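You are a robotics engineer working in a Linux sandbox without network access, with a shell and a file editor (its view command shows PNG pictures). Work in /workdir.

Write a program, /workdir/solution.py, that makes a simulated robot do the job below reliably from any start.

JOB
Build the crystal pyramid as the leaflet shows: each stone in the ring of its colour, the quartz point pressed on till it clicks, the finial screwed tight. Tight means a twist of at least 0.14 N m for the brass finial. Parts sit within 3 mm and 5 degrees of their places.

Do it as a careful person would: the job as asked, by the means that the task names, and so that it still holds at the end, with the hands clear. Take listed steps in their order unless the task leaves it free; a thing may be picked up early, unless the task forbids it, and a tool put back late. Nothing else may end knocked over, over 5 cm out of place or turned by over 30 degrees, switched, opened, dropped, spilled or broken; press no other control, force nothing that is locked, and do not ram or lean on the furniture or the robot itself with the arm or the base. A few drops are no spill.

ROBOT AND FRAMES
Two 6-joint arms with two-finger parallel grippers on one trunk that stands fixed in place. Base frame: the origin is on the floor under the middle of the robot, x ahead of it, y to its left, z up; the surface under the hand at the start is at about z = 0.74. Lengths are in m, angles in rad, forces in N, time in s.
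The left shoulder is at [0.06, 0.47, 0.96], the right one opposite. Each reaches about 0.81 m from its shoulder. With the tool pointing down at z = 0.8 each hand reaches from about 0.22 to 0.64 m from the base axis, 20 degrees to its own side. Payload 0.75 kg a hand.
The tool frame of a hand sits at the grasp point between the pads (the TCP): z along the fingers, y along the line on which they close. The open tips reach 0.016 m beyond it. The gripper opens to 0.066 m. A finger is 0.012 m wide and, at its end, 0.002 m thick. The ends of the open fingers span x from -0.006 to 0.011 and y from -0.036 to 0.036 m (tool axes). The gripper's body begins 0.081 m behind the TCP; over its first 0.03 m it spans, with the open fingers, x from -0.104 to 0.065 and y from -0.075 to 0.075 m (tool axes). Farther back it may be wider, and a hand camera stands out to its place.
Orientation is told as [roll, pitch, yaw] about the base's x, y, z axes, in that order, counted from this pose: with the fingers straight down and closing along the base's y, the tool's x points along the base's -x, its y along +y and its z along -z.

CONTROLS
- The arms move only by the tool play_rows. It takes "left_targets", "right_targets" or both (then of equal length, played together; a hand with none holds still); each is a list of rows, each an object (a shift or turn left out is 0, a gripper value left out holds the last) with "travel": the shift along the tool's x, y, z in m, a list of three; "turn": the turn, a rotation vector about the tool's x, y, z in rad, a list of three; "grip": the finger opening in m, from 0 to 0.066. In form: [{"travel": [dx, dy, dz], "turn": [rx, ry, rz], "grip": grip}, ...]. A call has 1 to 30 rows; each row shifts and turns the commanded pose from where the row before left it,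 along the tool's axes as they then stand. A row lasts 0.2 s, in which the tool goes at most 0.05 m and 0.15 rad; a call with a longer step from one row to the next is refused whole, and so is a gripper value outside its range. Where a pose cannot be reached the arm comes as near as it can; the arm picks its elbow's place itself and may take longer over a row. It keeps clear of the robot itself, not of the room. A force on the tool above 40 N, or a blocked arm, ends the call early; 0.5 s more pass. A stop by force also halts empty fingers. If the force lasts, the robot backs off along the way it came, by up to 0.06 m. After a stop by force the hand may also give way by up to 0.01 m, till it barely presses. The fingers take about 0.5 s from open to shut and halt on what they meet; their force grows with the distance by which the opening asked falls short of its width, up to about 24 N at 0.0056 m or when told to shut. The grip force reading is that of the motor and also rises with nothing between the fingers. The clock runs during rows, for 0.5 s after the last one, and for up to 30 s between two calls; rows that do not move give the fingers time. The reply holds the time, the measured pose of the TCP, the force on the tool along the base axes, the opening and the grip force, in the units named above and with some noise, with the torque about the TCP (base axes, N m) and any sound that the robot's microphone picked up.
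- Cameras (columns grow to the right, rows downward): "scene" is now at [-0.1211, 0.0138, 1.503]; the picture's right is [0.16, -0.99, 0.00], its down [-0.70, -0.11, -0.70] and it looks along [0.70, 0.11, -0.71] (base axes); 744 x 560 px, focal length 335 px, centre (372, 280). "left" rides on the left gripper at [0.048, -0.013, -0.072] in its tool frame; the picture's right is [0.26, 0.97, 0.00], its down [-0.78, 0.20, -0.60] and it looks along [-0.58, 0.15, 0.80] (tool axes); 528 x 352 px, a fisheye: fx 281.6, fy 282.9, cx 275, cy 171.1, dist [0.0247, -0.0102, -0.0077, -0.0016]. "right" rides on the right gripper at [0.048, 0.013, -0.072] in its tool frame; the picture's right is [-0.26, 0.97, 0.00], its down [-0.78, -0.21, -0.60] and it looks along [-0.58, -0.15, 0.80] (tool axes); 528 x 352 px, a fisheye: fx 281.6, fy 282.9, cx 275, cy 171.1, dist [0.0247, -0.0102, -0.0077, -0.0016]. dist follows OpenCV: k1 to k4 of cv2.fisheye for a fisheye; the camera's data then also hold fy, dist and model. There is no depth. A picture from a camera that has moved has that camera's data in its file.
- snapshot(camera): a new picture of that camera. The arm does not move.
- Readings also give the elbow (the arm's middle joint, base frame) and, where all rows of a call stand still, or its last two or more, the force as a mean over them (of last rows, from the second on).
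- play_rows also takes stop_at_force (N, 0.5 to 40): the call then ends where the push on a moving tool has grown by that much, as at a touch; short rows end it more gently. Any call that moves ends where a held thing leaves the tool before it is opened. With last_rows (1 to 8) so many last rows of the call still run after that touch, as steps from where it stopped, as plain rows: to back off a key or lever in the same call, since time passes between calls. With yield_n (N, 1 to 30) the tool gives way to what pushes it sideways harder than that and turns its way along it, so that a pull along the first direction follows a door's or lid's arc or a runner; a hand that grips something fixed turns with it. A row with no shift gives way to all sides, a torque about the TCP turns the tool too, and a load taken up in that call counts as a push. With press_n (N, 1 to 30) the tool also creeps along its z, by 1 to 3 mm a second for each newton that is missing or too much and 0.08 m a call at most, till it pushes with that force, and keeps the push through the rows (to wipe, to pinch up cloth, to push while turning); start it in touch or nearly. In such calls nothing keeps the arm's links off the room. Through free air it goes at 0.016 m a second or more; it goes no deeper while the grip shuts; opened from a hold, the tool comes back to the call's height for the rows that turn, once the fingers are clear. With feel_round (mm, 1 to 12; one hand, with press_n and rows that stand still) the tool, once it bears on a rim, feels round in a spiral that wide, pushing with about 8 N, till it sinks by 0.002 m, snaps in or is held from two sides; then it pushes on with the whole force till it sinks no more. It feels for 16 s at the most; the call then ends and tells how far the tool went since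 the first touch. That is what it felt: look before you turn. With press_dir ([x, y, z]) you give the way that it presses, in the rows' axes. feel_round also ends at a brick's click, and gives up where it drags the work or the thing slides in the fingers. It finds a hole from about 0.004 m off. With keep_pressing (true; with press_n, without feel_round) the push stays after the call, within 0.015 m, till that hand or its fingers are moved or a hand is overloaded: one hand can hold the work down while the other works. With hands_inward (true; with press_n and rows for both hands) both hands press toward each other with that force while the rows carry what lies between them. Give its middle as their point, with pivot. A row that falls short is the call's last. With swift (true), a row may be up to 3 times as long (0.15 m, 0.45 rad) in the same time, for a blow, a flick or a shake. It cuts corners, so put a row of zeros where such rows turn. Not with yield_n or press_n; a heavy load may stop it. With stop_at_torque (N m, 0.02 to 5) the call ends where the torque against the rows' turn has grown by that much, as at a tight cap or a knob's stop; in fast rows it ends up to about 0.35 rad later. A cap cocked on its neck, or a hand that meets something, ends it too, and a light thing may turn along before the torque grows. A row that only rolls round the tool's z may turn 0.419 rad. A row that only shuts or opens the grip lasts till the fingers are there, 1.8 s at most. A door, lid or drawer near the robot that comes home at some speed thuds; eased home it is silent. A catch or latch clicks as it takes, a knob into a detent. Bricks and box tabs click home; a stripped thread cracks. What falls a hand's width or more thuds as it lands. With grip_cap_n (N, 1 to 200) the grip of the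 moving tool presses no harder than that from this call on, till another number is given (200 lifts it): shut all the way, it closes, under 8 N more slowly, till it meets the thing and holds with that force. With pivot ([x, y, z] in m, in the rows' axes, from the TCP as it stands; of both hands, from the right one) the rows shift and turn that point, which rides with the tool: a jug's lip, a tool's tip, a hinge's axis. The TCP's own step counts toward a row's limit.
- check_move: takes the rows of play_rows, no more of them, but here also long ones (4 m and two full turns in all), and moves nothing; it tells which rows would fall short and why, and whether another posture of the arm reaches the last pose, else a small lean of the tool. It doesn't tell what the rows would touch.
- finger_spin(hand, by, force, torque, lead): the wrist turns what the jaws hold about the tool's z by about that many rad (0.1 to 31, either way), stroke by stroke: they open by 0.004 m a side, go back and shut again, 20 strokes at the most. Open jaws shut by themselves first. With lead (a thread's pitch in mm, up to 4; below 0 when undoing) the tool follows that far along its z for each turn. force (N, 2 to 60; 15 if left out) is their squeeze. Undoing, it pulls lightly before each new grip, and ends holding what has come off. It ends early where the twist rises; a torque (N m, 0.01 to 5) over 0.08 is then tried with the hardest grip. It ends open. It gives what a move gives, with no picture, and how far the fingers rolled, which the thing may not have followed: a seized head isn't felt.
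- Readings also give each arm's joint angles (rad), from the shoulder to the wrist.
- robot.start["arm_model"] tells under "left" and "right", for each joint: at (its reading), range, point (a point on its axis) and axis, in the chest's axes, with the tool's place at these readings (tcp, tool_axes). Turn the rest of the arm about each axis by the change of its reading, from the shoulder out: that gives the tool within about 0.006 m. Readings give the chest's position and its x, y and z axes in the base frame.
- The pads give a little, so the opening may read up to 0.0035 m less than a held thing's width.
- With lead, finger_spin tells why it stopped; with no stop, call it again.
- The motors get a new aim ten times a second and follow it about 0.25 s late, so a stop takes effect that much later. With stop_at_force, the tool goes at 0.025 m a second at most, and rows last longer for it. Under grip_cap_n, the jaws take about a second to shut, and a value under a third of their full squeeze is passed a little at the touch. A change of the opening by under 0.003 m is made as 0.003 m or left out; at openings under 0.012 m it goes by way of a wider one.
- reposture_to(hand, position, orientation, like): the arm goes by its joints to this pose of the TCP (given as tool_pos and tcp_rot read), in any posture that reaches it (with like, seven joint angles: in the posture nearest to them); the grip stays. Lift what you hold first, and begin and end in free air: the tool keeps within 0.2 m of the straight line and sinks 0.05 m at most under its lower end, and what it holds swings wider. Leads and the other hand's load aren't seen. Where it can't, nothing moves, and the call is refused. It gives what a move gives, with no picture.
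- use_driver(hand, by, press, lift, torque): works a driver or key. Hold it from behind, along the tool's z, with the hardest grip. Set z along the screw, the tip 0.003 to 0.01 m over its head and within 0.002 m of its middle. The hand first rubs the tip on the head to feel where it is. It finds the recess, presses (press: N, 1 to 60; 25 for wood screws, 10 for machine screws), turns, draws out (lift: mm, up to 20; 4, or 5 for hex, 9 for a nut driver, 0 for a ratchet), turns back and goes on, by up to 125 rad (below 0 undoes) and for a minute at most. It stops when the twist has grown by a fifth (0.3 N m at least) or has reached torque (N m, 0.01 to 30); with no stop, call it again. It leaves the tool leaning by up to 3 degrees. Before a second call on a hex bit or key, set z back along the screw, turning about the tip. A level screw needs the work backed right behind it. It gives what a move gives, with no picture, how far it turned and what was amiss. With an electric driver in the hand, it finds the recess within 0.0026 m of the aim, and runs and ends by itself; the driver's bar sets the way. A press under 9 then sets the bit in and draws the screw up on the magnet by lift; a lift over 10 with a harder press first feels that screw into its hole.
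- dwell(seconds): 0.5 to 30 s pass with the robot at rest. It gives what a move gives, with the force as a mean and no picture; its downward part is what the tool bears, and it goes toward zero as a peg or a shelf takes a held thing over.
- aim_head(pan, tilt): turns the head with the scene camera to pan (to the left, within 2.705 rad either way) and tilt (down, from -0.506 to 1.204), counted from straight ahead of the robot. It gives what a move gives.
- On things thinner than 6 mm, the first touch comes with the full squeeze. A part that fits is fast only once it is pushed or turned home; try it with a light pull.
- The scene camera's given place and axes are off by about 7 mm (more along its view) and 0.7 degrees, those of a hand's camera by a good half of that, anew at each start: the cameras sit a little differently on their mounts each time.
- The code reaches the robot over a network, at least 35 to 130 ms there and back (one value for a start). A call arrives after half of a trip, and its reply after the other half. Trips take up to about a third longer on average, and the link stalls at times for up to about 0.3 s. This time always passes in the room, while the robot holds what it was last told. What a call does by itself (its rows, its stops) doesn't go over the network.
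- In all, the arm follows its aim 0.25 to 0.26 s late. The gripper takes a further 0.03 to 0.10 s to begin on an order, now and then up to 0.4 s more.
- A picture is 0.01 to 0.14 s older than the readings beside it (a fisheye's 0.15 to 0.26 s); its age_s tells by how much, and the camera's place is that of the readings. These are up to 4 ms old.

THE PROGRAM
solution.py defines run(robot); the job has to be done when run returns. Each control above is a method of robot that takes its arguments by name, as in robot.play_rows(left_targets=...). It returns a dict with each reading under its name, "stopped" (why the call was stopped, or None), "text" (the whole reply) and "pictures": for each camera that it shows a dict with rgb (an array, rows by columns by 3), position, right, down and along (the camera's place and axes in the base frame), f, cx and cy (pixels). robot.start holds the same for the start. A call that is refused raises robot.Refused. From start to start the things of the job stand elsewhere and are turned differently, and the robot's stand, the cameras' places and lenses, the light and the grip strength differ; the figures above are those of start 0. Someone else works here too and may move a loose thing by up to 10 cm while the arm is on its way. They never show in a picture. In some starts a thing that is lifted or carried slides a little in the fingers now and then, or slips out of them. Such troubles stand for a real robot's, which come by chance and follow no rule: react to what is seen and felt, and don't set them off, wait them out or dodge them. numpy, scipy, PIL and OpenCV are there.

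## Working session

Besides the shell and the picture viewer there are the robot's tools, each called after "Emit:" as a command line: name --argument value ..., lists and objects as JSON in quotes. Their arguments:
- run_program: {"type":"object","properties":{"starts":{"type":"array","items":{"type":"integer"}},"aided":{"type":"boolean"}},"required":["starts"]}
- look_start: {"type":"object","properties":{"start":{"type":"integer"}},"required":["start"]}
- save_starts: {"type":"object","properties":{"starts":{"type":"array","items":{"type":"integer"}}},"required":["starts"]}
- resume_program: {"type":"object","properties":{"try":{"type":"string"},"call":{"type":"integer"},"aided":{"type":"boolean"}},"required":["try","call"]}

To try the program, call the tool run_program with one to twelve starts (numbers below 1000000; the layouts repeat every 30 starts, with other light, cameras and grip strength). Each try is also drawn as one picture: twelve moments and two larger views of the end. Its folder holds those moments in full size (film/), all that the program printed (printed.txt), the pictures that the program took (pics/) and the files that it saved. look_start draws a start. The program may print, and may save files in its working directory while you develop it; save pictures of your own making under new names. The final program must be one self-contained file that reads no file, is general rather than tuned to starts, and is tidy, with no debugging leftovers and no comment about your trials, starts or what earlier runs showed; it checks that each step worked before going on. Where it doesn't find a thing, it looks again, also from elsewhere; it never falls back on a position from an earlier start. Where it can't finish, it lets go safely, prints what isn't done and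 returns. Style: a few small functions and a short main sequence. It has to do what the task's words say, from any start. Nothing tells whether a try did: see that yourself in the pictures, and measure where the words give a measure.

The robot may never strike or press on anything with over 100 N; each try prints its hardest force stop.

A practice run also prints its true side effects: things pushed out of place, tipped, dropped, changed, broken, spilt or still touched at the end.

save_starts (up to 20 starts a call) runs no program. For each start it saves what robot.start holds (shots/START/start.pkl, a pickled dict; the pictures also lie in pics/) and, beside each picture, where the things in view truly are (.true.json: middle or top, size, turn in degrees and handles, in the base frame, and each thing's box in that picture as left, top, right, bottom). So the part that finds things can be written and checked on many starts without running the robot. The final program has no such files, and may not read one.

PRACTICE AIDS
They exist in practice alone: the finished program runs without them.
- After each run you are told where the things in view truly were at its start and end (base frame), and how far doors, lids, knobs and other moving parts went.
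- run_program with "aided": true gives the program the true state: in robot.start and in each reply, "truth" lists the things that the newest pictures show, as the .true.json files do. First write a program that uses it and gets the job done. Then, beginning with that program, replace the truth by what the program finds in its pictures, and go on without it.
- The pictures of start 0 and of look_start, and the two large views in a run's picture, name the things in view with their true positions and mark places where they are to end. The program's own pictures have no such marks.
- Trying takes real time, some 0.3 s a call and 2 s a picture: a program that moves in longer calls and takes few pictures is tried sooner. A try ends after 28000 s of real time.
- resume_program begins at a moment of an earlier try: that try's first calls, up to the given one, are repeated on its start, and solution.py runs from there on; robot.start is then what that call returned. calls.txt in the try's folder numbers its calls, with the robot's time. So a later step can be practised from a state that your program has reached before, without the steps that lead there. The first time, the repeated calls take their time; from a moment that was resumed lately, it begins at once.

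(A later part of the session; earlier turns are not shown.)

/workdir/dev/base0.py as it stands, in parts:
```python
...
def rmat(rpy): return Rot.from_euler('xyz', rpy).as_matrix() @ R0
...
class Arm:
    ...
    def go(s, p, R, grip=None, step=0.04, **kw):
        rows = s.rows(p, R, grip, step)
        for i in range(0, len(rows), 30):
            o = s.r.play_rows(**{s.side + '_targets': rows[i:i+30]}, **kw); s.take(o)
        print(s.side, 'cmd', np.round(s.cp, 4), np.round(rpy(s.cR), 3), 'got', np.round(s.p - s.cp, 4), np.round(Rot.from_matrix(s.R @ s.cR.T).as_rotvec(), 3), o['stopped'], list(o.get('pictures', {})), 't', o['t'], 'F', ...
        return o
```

View /workdir/runs/004_start0/film.png

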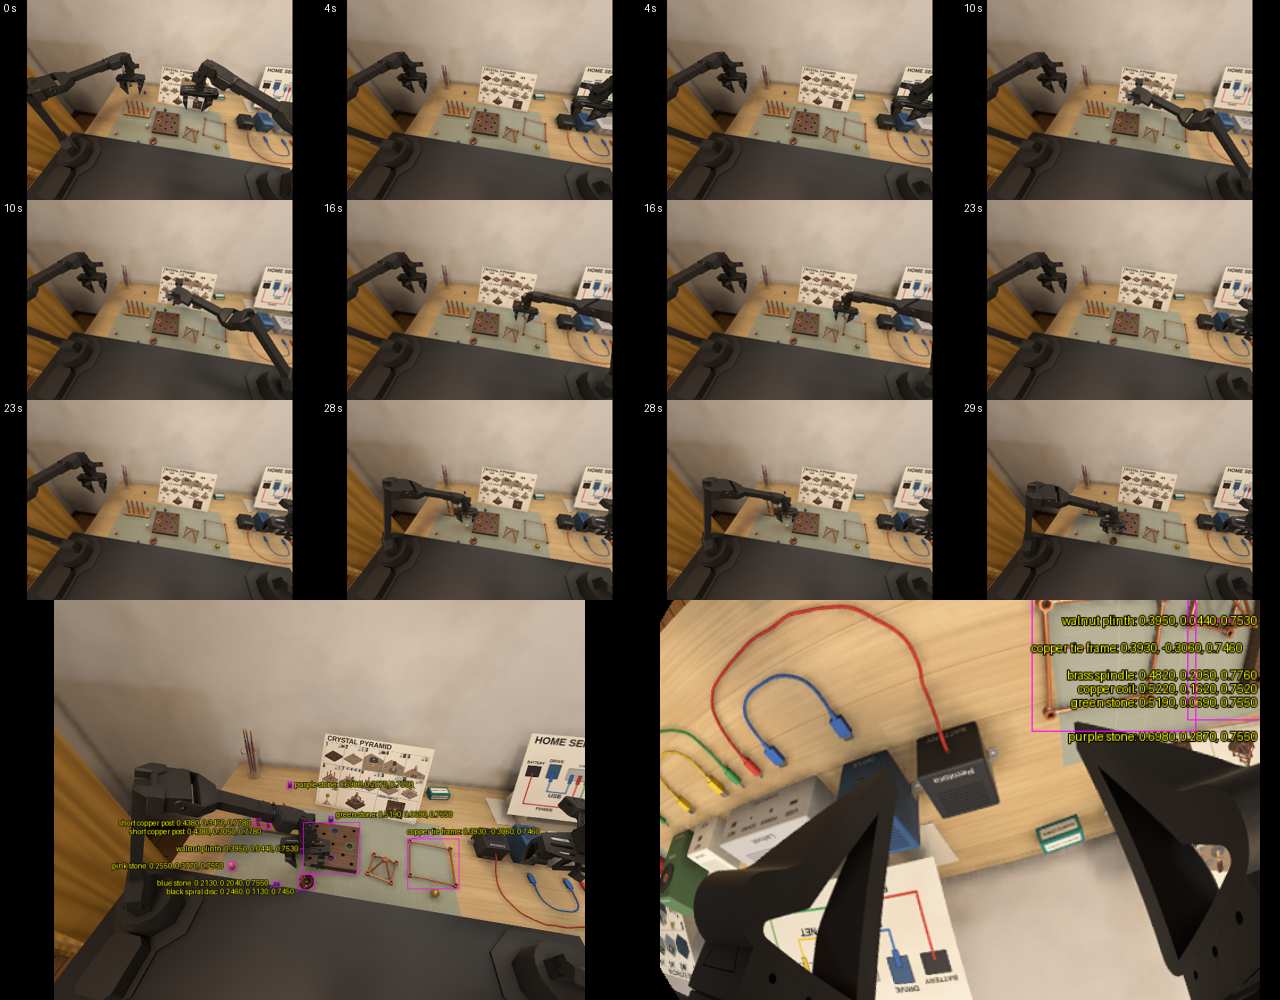

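```bash
cd /workdir; cat > dev/mont.py <<'E'
import sys,cv2,numpy as np
def mont(files,out,cols=2,scale=1.5,rot=False):
    ims=[]
    for f in files:
        im=cv2.imread(f) if isinstance(f,str) else f
        if rot: im=cv2.rotate(im,cv2.ROTATE_180)
        im=cv2.resize(im,None,fx=scale,fy=scale,interpolation=cv2.INTER_CUBIC)
        if isinstance(f,str): cv2.putText(im,f.split('/')[-1][:-4],(4,14),0,0.5,(0,255,255),1)
        ims.append(im)
    h=max(i.shape[0] for i in ims); w=max(i.shape[1] for i in ims)
    rows=(len(ims)+cols-1)//cols
    M=np.zeros((rows*h,cols*w,3),np.uint8)
    for k,im in enumerate(ims): M[k//cols*h:k//cols*h+im.shape[0],k%cols*w:k%cols*w+im.shape[1]]=im
    cv2.imwrite(out,M)
if __name__=='__main__':
    mont(sys.argv[5:],sys.argv[1],int(sys.argv[2]),float(sys.argv[3]),sys.argv[4]=='r')
E
P=runs/004_start0/pics; python3 dev/mont.py /tmp/a.png 2 1.6 r $P/005_right.png $P/007_right.png $P/010_right.png $P/014_right.png;  python3 dev/mont.py /tmp/b.png 2 1.6 r $P/030_left.png $P/032_left.png $P/035_left.png $P/037_left.png; python3 dev/mont.py /tmp/c.png 2 1.6 r $P/016_right.png $P/019_right.png $P/021_right.png $P/023_right.png
```

```text
(no output)
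```

View /tmp/a.png

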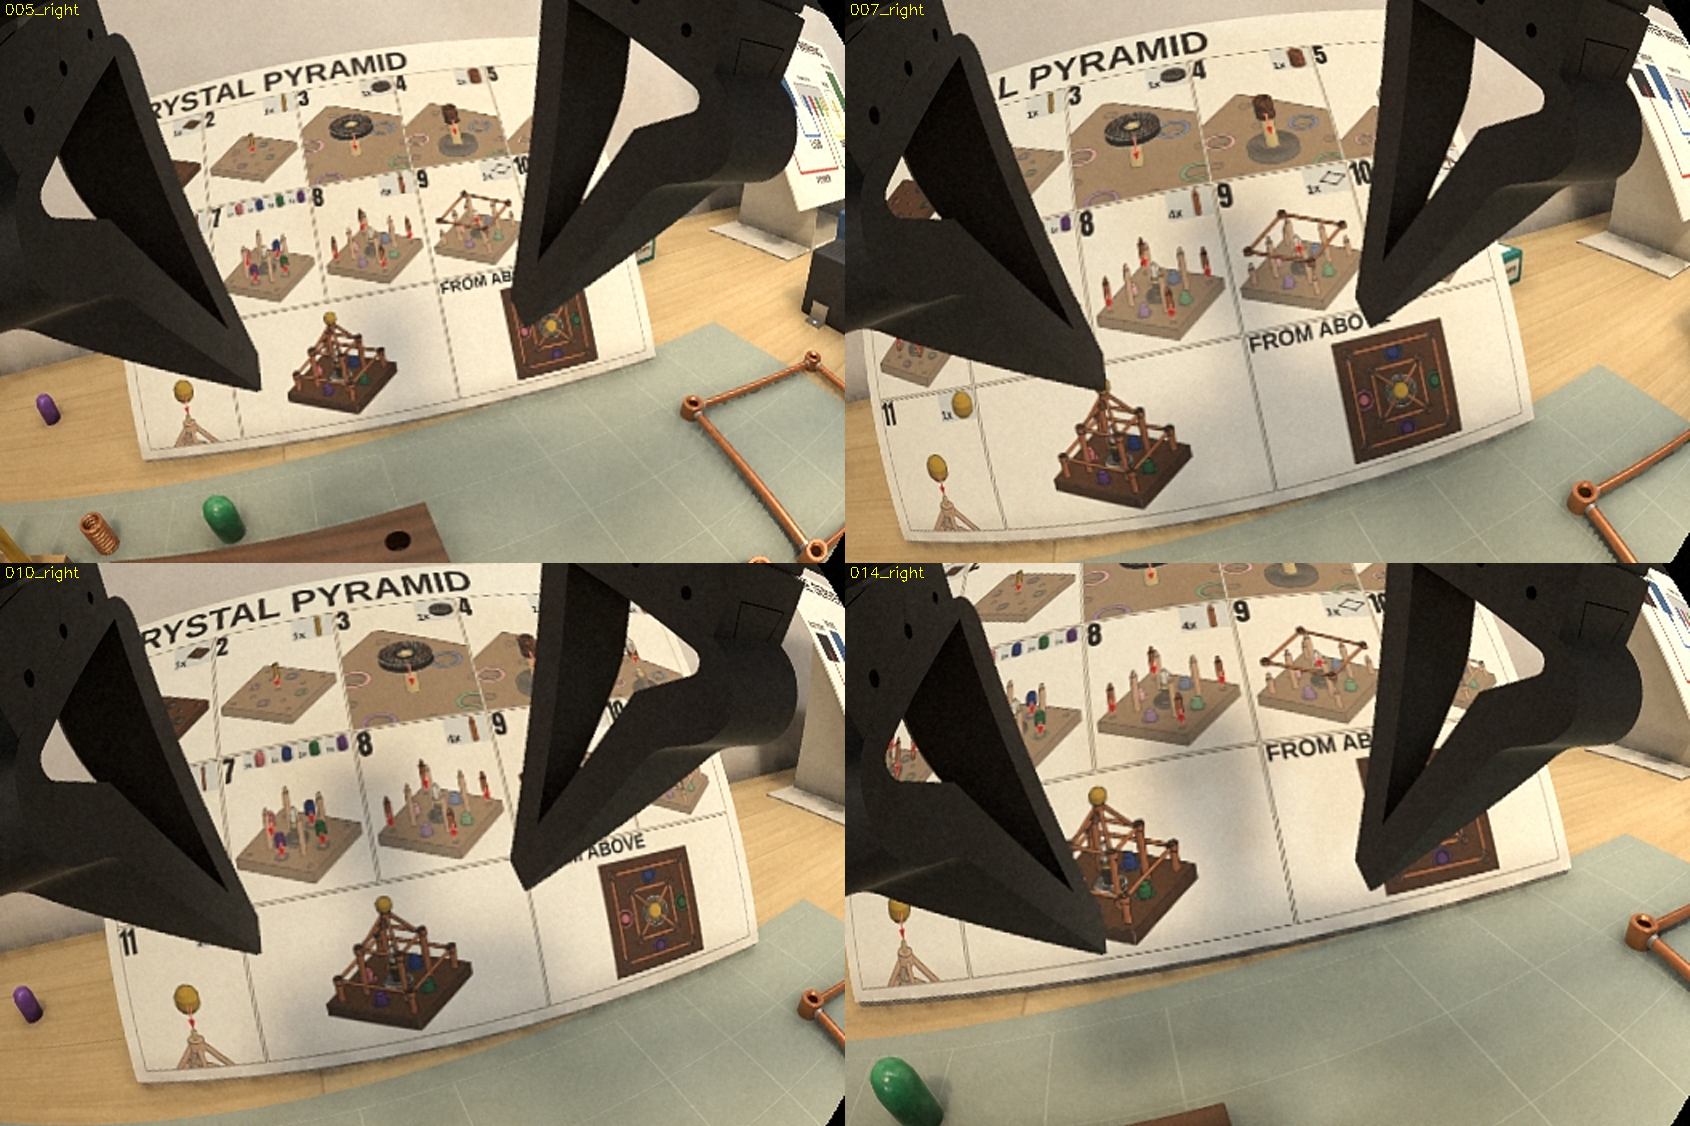

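View /tmp/b.png

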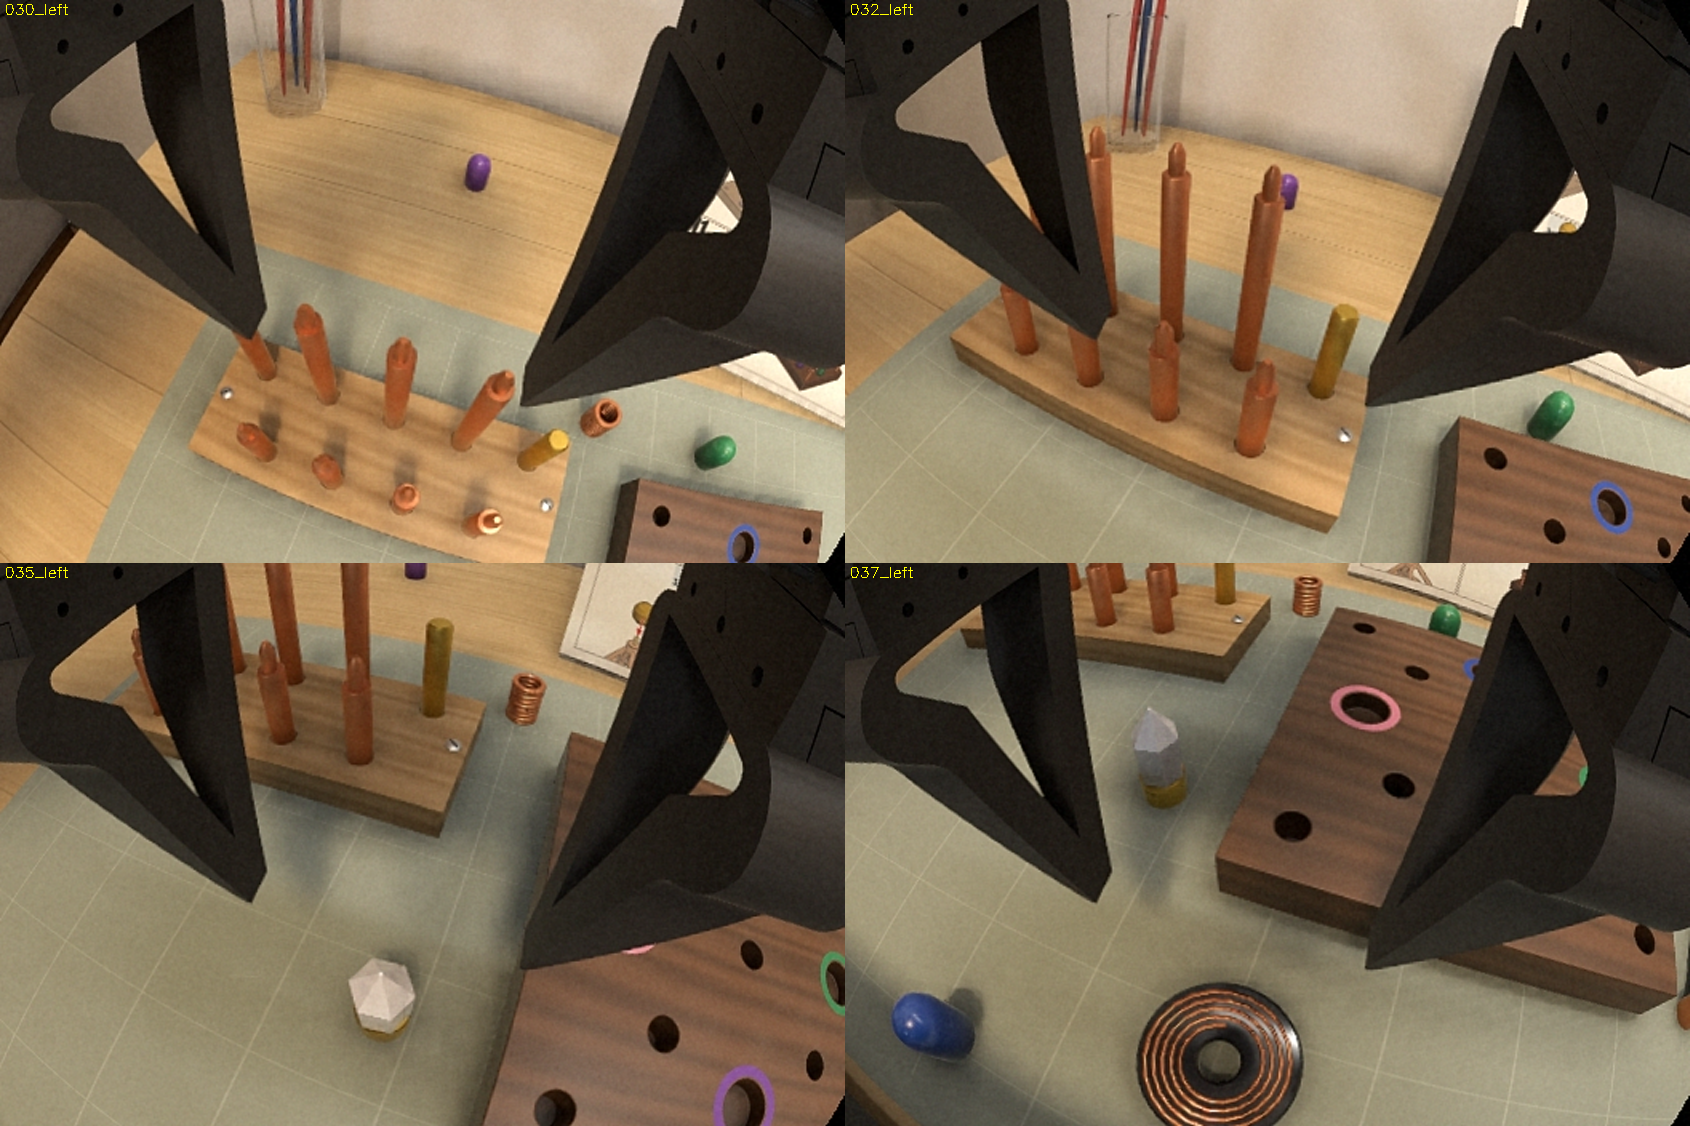

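View /tmp/c.png

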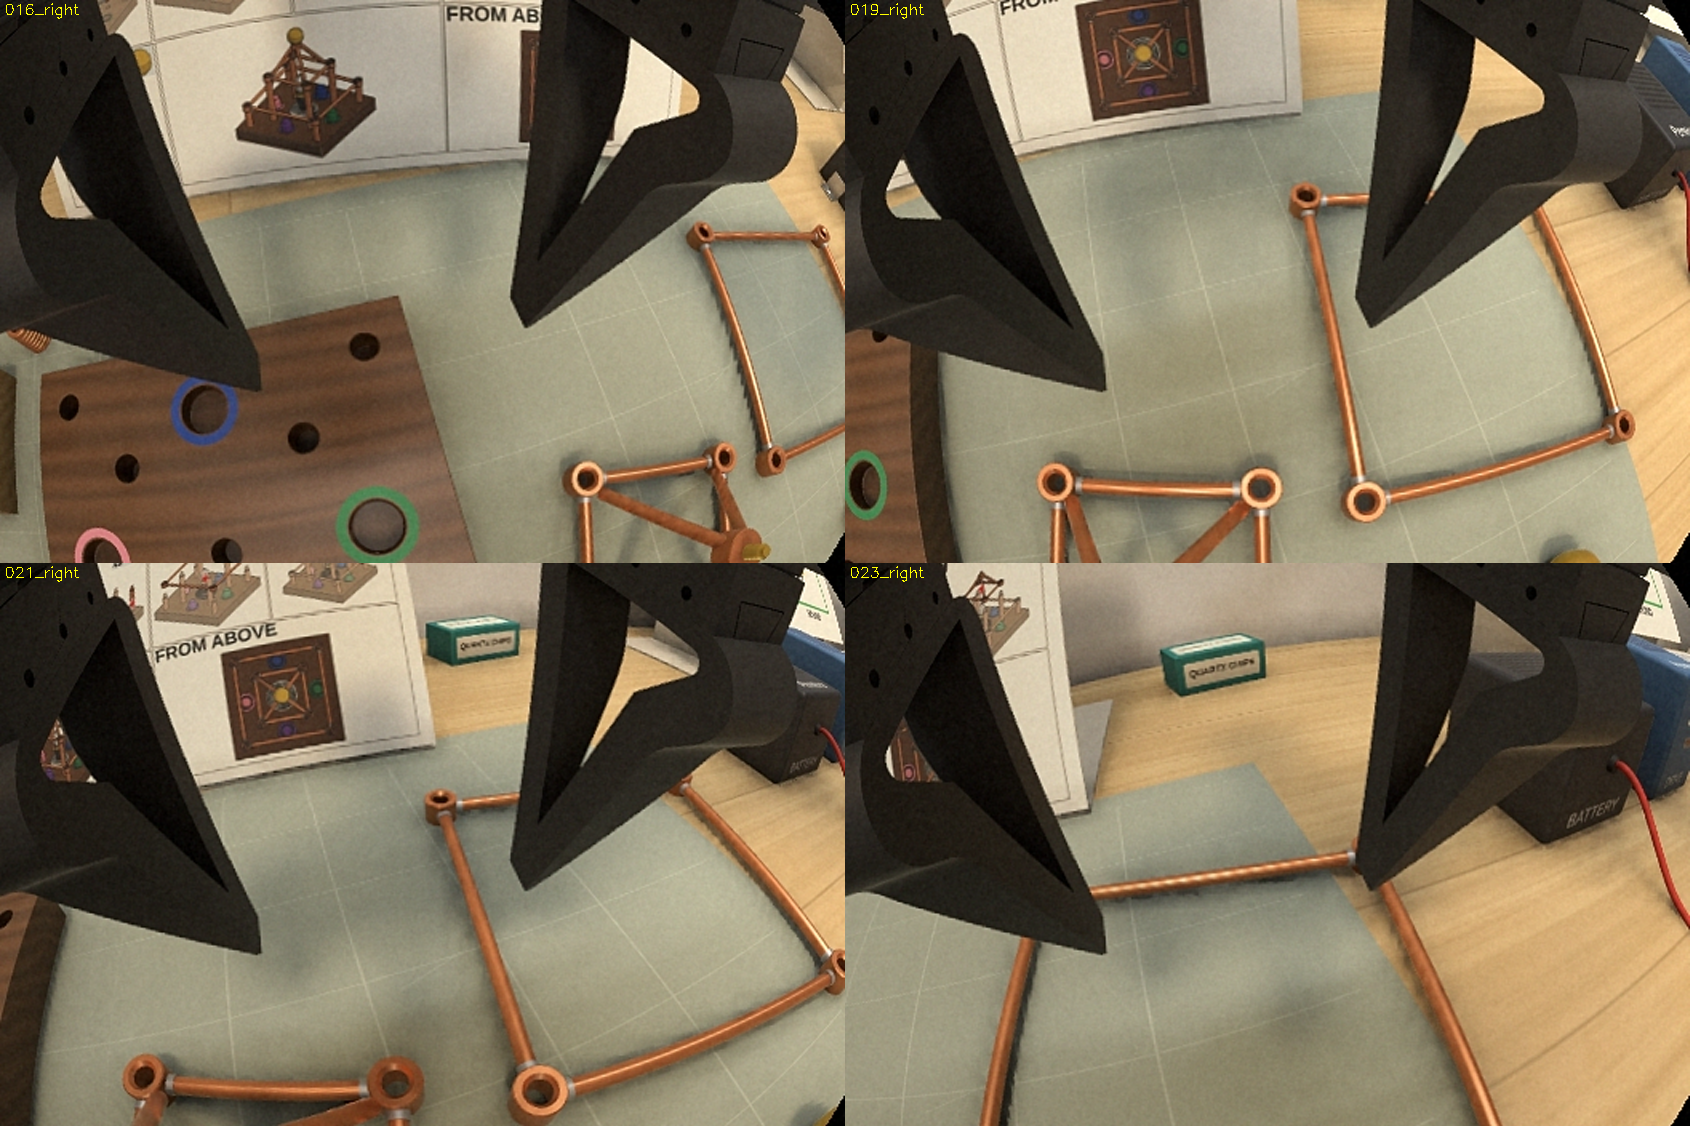

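```bash
cd /workdir; cat > dev/top.py <<'E'
import pickle,cv2,numpy as np,sys
sys.path.insert(0,'dev')
from mont import mont
def top(p,z=0.745,res=0.002):
    xs=np.arange(0.85,0.12,-res); ys=np.arange(0.65,-0.6,-res)
    X,Y=np.meshgrid(xs,ys,indexing='ij')
    P=np.stack([X,Y,np.full_like(X,z)],-1)-p['position']
    d=P@p['along']; u=p['cx']+p['f']*(P@p['right'])/d; v=p['cy']+p['f']*(P@p['down'])/d
    return cv2.remap(p['rgb'][...,::-1],u.astype('f4'),v.astype('f4'),cv2.INTER_CUBIC)
if __name__=='__main__':
  for g in range(3):
    ims=[]
    for s in range(g*12,min(30,g*12+12)):
        p=pickle.load(open(f'shots/{s}/start.pkl','rb'))['pictures']['scene']
        im=top(p); cv2.putText(im,str(s),(5,20),0,0.7,(0,0,255),2); ims.append(im)
    mont(ims,f'/tmp/top{g}.png',3,1)
E
python3 dev/top.py
```

```text
(no output)
```

View /tmp/top0.png

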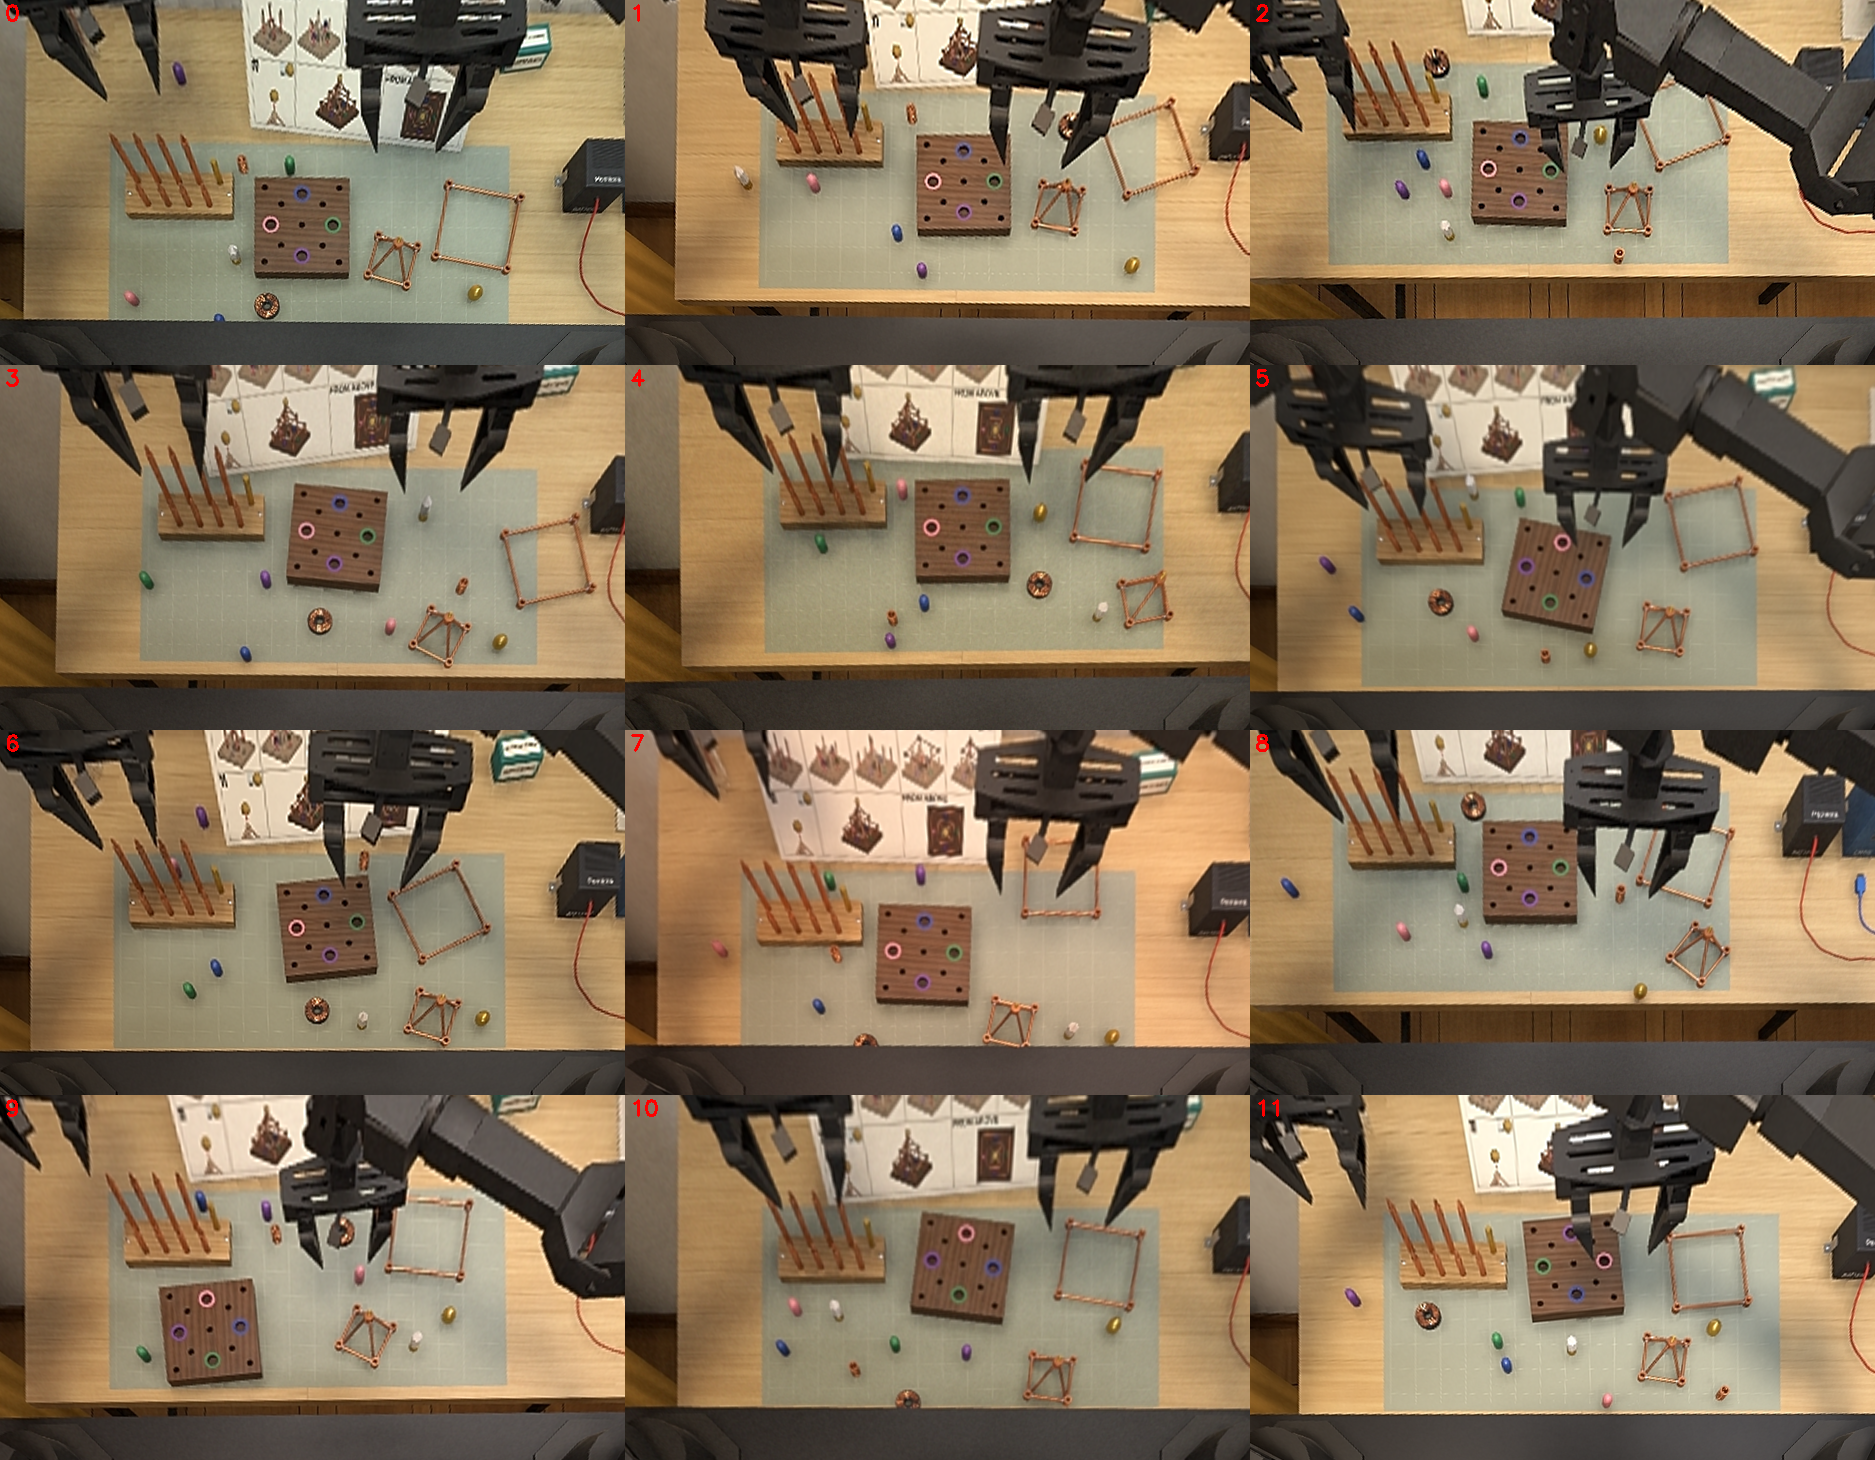

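View /tmp/top1.png

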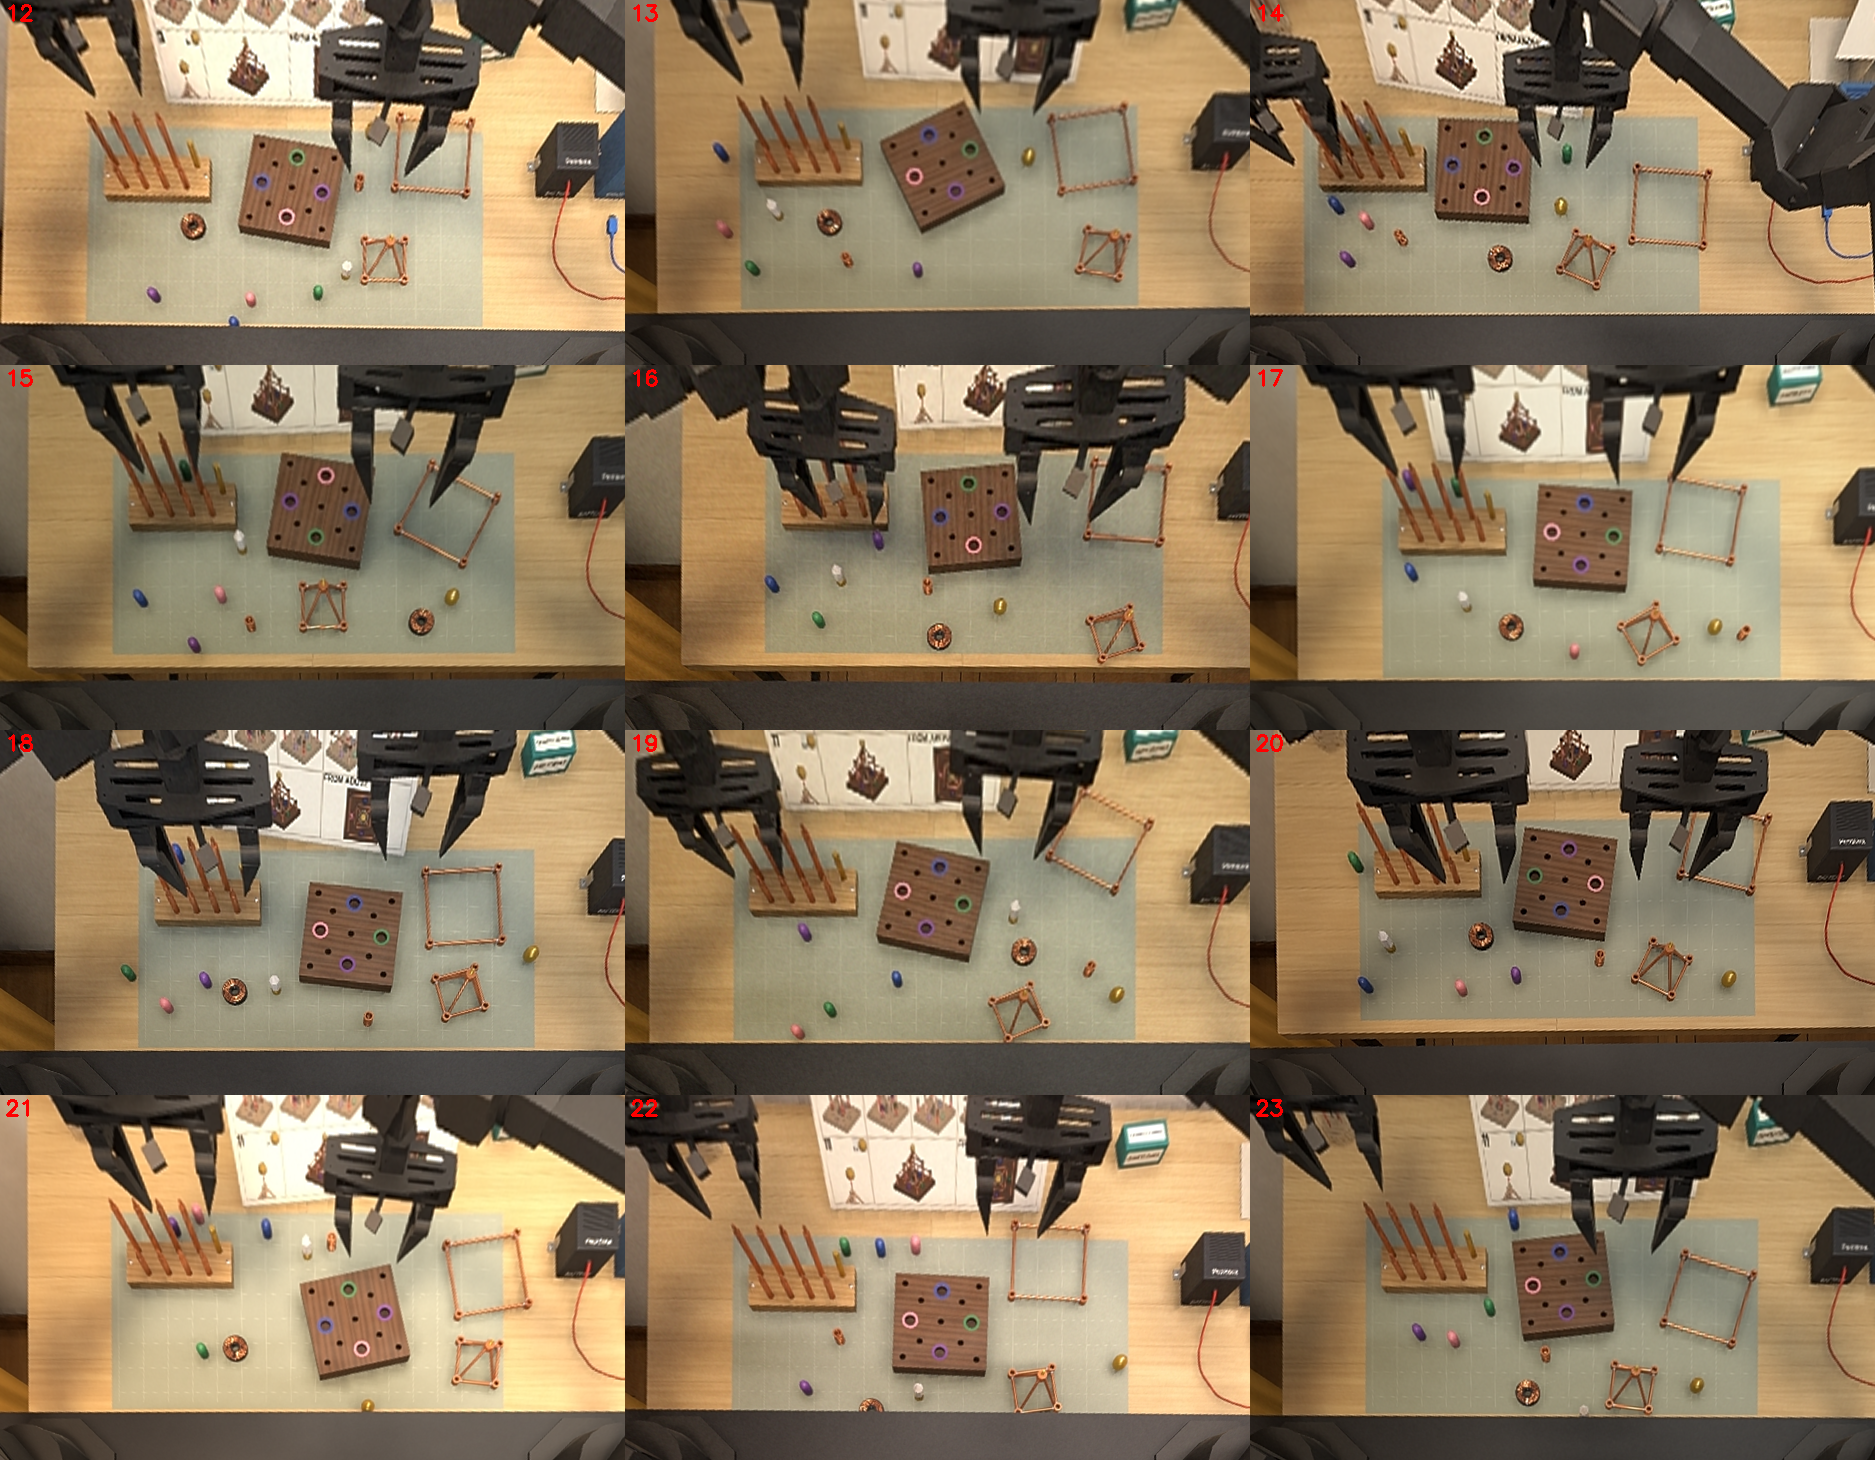

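```bash
cd /workdir; cat > dev/truth.py <<'E'
import json,glob
def truth(s):
    d={}
    for f in glob.glob(f'/workdir/shots/{s%30}/pics/*.true.json'):
        for t in json.load(open(f))['things']:
            d[(t['name'],tuple(t['centre']))]=t
    return list(d.values())
E
cat > /tmp/r.py <<'E'
import sys; sys.path.insert(0,'dev')
from truth import truth
import numpy as np
S={'L':np.array([0.06,0.47]),'R':np.array([0.06,-0.47])}
for s in range(30):
    T=truth(s); g=lambda n:[t for t in T if t['name']==n]
    pl=g('walnut plinth')[0]; c=np.array(pl['centre'][:2]); a=np.radians(pl['yaw']); R=np.array([[np.cos(a),-np.sin(a)],[np.sin(a),np.cos(a)]])
    sq=np.array([[1,1],[1,-1],[-1,-1],[-1,1]])
    d=lambda p,k:np.linalg.norm(np.array(p)[...,:2]-S[k],axis=-1)
    f=lambda p:'%3.0f/%3.0f'%(d(p,'L')*1e3,d(p,'R')*1e3)
    o=[f'{s:2d} C',f(c),'tall',*[f(c+R@q*0.037) for q in sq],'short',*[f(c+R@q*0.074) for q in sq],'| spin',f(g('brass spindle')[0]['centre'])]
    for n in ['black spiral disc','copper coil','pink stone','blue stone','green stone','purple stone']: o+=[n[:3],f(g(n)[0]['centre'])]
    print(' '.join(o))
E
python3 /tmp/r.py; python3 - <<'E'
import pickle,numpy as np
for s in [0,1,2,3]:
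    st=pickle.load(open(f'/workdir/shots/{s}/start.pkl','rb'))
    print(st['arm_model']['left']['point'][:2], st['chest position'], {k:(v['f'],v['cx'],v['cy'],v.get('fy'),v.get('dist')) for k,v in st['pictures'].items()})
E
```

```text
 0 C 542/614 tall 594/605 551/562 490/626 538/665 short 646/601 564/512 438/643 540/716 | spin 498/796 bla 403/612 cop 555/783 pin 216/869 blu 307/691 gre 609/708 pur 664/990
 1 C 651/603 tall 703/604 659/550 599/606 647/655 short 755/611 671/498 547/613 647/707 | spin 610/814 bla 898/588 cop 686/779 pin 464/847 blu 490/653 gre 855/620 pur 488/574
 2 C 572/711 tall 624/704 569/660 520/722 580/763 short 676/701 571/608 468/736 592/815 | spin 611/923 bla 691/982 cop 630/461 pin 466/819 blu 498/884 gre 675/877 pur 428/892
 3 C 666/644 tall 718/642 665/592 613/651 671/696 short 770/644 668/540 561/661 680/748 | spin 610/814 bla 540/570 cop 819/418 pin 655/447 blu 379/671 gre 384/910 pur 508/702
 4 C 659/629 tall 711/631 663/577 606/632 658/682 short 763/637 672/525 554/639 661/734 | spin 610/814 bla 727/453 cop 446/650 pin 643/773 blu 512/607 gre 471/842 pur 416/636
 5 C 576/629 tall 571/580 524/649 585/678 628/613 short 571/532 472/672 599/728 680/601 | spin 541/824 bla 388/808 cop 467/571 pin 378/720 blu 306/952 gre 647/786 pur 401/1039
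 6 C 620/611 tall 671/614 632/558 569/611 612/663 short 723/622 648/506 518/617 608/715 | spin 541/824 bla 513/540 cop 770/664 pin 548/929 blu 409/757 gre 340/789 pur 665/949
 7 C 530/623 tall 582/612 536/572 478/638 529/674 short 634/605 548/522 426/657 533/725 | spin 498/796 bla 335/661 cop 411/779 pin 346/996 blu 309/772 gre 531/861 pur 638/726
 8 C 626/737 tall 678/735 623/684 574/741 634/789 short 730/738 623/632 522/750 646/841 | spin 611/923 bla 689/916 cop 725/584 pin 400/885 blu 471/1126 gre 537/830 pur 454/721
 9 C 404/758 tall 406/708 351/774 408/809 456/746 short 414/658 299/792 420/859 508/737 | spin 585/853 bla 731/675 cop 639/760 pin 694/583 blu 624/914 gre 301/868 pur 666/804
10 C 653/619 tall 652/567 601/629 658/671 705/614 short 656/516 548/642 667/723 757/613 | spin 567/783 bla 421/579 cop 363/699 pin 388/853 blu 305/846 gre 456/644 pur 567/511
11 C 647/642 tall 595/641 642/695 699/647 655/590 short 543/645 642/747 751/657 668/538 | spin 567/783 bla 397/836 cop 792/260 pin 567/440 blu 421/650 gre 438/687 pur 385/981
12 C 585/684 tall 597/735 636/672 578/634 534/700 short 613/785 688/664 575/584 482/720 | spin 519/865 bla 413/818 cop 699/602 pin 384/651 blu 332/668 gre 508/533 pur 251/836
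13 C 624/654 tall 672/675 649/606 578/637 603/703 short 720/699 677/558 533/623 586/752 | spin 541/824 bla 402/791 cop 364/728 pin 317/976 blu 469/1040 gre 252/901 pur 463/589
14 C 537/771 tall 551/822 588/761 527/720 486/785 short 569/873 639/754 523/669 435/801 | spin 500/907 bla 433/662 cop 340/858 pin 350/932 blu 373/998 gre 671/667 pur 268/942
15 C 666/685 tall 658/634 614/695 677/737 717/679 short 654/582 563/709 693/789 769/677 | spin 585/853 bla 708/397 cop 414/678 pin 415/754 blu 333/896 gre 599/940 pur 307/766
16 C 691/643 tall 686/694 742/651 699/591 639/638 short 686/746 795/664 711/539 587/638 | spin 610/814 bla 506/554 cop 540/623 pin 643/890 blu 361/898 gre 341/785 pur 537/754
17 C 654/623 tall 706/621 656/571 602/630 656/675 short 759/623 662/519 549/641 663/727 | spin 567/783 bla 438/647 cop 847/281 pin 519/512 blu 398/867 gre 588/876 pur 568/961
18 C 641/564 tall 693/558 645/513 589/576 641/616 short 745/556 653/462 536/592 646/668 | spin 567/783 bla 397/709 cop 595/443 pin 287/824 blu 572/939 gre 317/916 pur 373/767
19 C 612/657 tall 664/644 605/607 561/674 625/707 short 715/635 601/557 510/694 641/758 | spin 541/824 bla 703/465 cop 802/355 pin 247/785 blu 462/635 gre 323/735 pur 414/838
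20 C 657/674 tall 605/684 667/726 709/668 651/622 short 554/697 681/778 761/666 649/571 | spin 585/853 bla 476/753 cop 619/528 pin 367/742 blu 284/925 gre 524/1039 pur 464/651
21 C 629/523 tall 609/575 677/531 653/471 582/520 short 592/627 725/544 680/419 536/522 | spin 541/824 bla 410/706 cop 696/670 pin 591/903 blu 631/779 gre 359/762 pur 551/928
22 C 563/581 tall 615/572 572/530 511/595 558/632 short 667/567 586/480 459/613 559/683 | spin 498/796 bla 359/638 cop 397/747 pin 636/721 blu 588/769 gre 551/826 pur 279/772
23 C 606/645 tall 658/649 617/593 555/646 600/698 short 710/657 631/541 503/651 599/750 | spin 541/824 bla 425/604 cop 494/601 pin 381/779 blu 646/809 gre 475/744 pur 357/848
24 C 590/733 tall 538/732 589/785 642/739 595/681 short 485/734 592/838 694/748 606/629 | spin 500/907 bla 713/427 cop 347/797 pin 308/1047 blu 256/937 gre 306/756 pur 388/708
25 C 555/618 tall 556/669 608/607 559/567 503/633 short 562/720 660/600 568/517 451/652 | spin 541/824 bla 355/763 cop 671/506 pin 575/420 blu 318/884 gre 382/837 pur 480/745
26 C 580/711 tall 632/716 588/659 528/710 577/763 short 684/724 600/606 476/713 578/815 | spin 565/893 bla 409/878 cop 874/379 pin 496/613 blu 632/913 gre 755/690 pur 381/788
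27 C 609/617 tall 610/669 662/612 613/565 557/627 short 615/721 714/611 621/514 505/641 | spin 610/814 bla 726/433 cop 468/821 pin 677/804 blu 505/1035 gre 694/715 pur 449/751
28 C 713/597 tall 661/601 716/649 766/598 715/545 short 609/609 722/702 818/603 720/493 | spin 653/847 bla 505/624 cop 482/749 pin 731/905 blu 483/854 gre 684/449 pur 524/791
29 C 628/773 tall 661/736 587/738 598/812 670/810 short 696/701 548/705 571/852 714/848 | spin 595/963 bla 365/856 cop 808/615 pin 477/1114 blu 450/861 gre 444/942 pur 374/759
[[0.06, 0.47, -0.048], [0.06, 0.47, 0.0]] [0.0002, 0.0001, 0.9601] {'scene': (335.4, 372.0, 280.0, None, None), 'right': (281.6, 275.0, 171.1, 282.9, array([ 0.0247, -0.0102, -0.0077, -0.0016])), 'left': (281.6, 275.0, 171.1, 282.9, array([ 0.0247, -0.0102, -0.0077, -0.0016]))}
[[0.06, 0.47, -0.0481], [0.06, 0.47, 0.0]] [0.0002, -0.0001, 0.9603] {'scene': (306.2, 372.0, 280.0, None, None), 'right': (281.6, 275.0, 171.1, 282.9, array([ 0.0247, -0.0102, -0.0077, -0.0016])), 'left': (281.6, 275.0, 171.1, 282.9, array([ 0.0247, -0.0102, -0.0077, -0.0016]))}
[[0.06, 0.47, -0.048], [0.06, 0.47, 0.0]] [-0.0001, -0.0, 0.96] {'scene': (323.6, 372.0, 280.0, None, None), 'right': (281.6, 275.0, 171.1, 282.9, array([ 0.0247, -0.0102, -0.0077, -0.0016])), 'left': (281.6, 275.0, 171.1, 282.9, array([ 0.0247, -0.0102, -0.0077, -0.0016]))}
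[[0.06, 0.47, -0.048], [0.06, 0.47, 0.0]] [-0.0001, -0.0001, 0.9599] {'scene': (367.9, 372.0, 280.0, None, None), 'right': (281.6, 275.0, 171.1, 282.9, array([ 0.0247, -0.0102, -0.0077, -0.0016])), 'left': (281.6, 275.0, 171.1, 282.9, array([ 0.0247, -0.0102, -0.0077, -0.0016]))}
```

```bash
cd /workdir; cat > dev/logwrap.py <<'E'
class _Log:
    """Development only: keeps the readings of every call."""
    def __init__(s, robot):
        s._r, s.start, s.Refused, s.log, s.n = robot, robot.start, robot.Refused, [], 0
        s._put('start', {}, robot.start)
    def _put(s, name, kw, o):
        import pickle
        d = {k: v for k, v in o.items() if k != 'pictures'}
        d['pics'] = {c: {k: v for k, v in p.items() if k != 'rgb'} for c, p in o.get('pictures', {}).items()}
        with open('log.pkl', 'ab') as f: pickle.dump((s.n, name, kw, d), f)
    def __getattr__(s, name):
        def call(**kw):
            o = getattr(s._r, name)(**kw); s.n += 1; s._put(name, kw, o); return o
        return call
E
cat dev/base0.py dev/logwrap.py > solution.py; cat >> solution.py <<'E'
def run(robot):
    robot = _Log(robot)
    t0 = time.time()
    L, Rr = Arm(robot, 'left'), Arm(robot, 'right')
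    Rr.go([0.3, -0.4, 1.05], rmat([0, 0, 0]))
    yaw = -0.8
    L.go([0.40, 0.15, 0.95], rmat([0, 0, yaw]))
    print('still')
    for k in range(3): L.go(L.cp, L.cR)
    p0 = L.cp.copy()
    for ax in range(3):
        print('axis', ax)
        for d in [1,2,3,4,5,6,7,8,7,6,5,4,3,2,1,0]:
            p = p0.copy(); p[ax] += d * 0.001
            L.go(p, L.cR)
    print('real', time.time() - t0)
    o = robot.check_move(left_targets=L.rows([0.6, -0.1, 0.85], L.cR)); print(o); L.cp = p0
    # view of the left gripper from the right camera and head
    L.go([0.36, 0.10, 0.97], rmat([0, 0, -1.57]))
    robot.aim_head(pan=0.2, tilt=0.75)
    robot.snapshot(camera='scene')
    Rr.go([0.36, -0.16, 1.04], rmat([0, -0.9, 1.57]))
    robot.snapshot(camera='right')
    L.go([0.36, 0.10, 0.97], rmat([0, 0, 0]))
    robot.snapshot(camera='right')
    L.go([0.36, 0.10, 0.97], rmat([0, 0, 0]), grip=0.02)
    L.go(L.cp, L.cR, grip=0.02)
    robot.snapshot(camera='right');robot.snapshot(camera='left')
    L.go([0.36, 0.10, 0.97], rmat([0, 0, -1.57]), grip=0.0)
    robot.snapshot(camera='right');robot.snapshot(camera='left')
    L.go([0.36, 0.10, 0.97], rmat([0, 0, 1.57]), grip=0.02)
    robot.snapshot(camera='right')
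    print('real', time.time() - t0)
E
```

```text
(no output)
```

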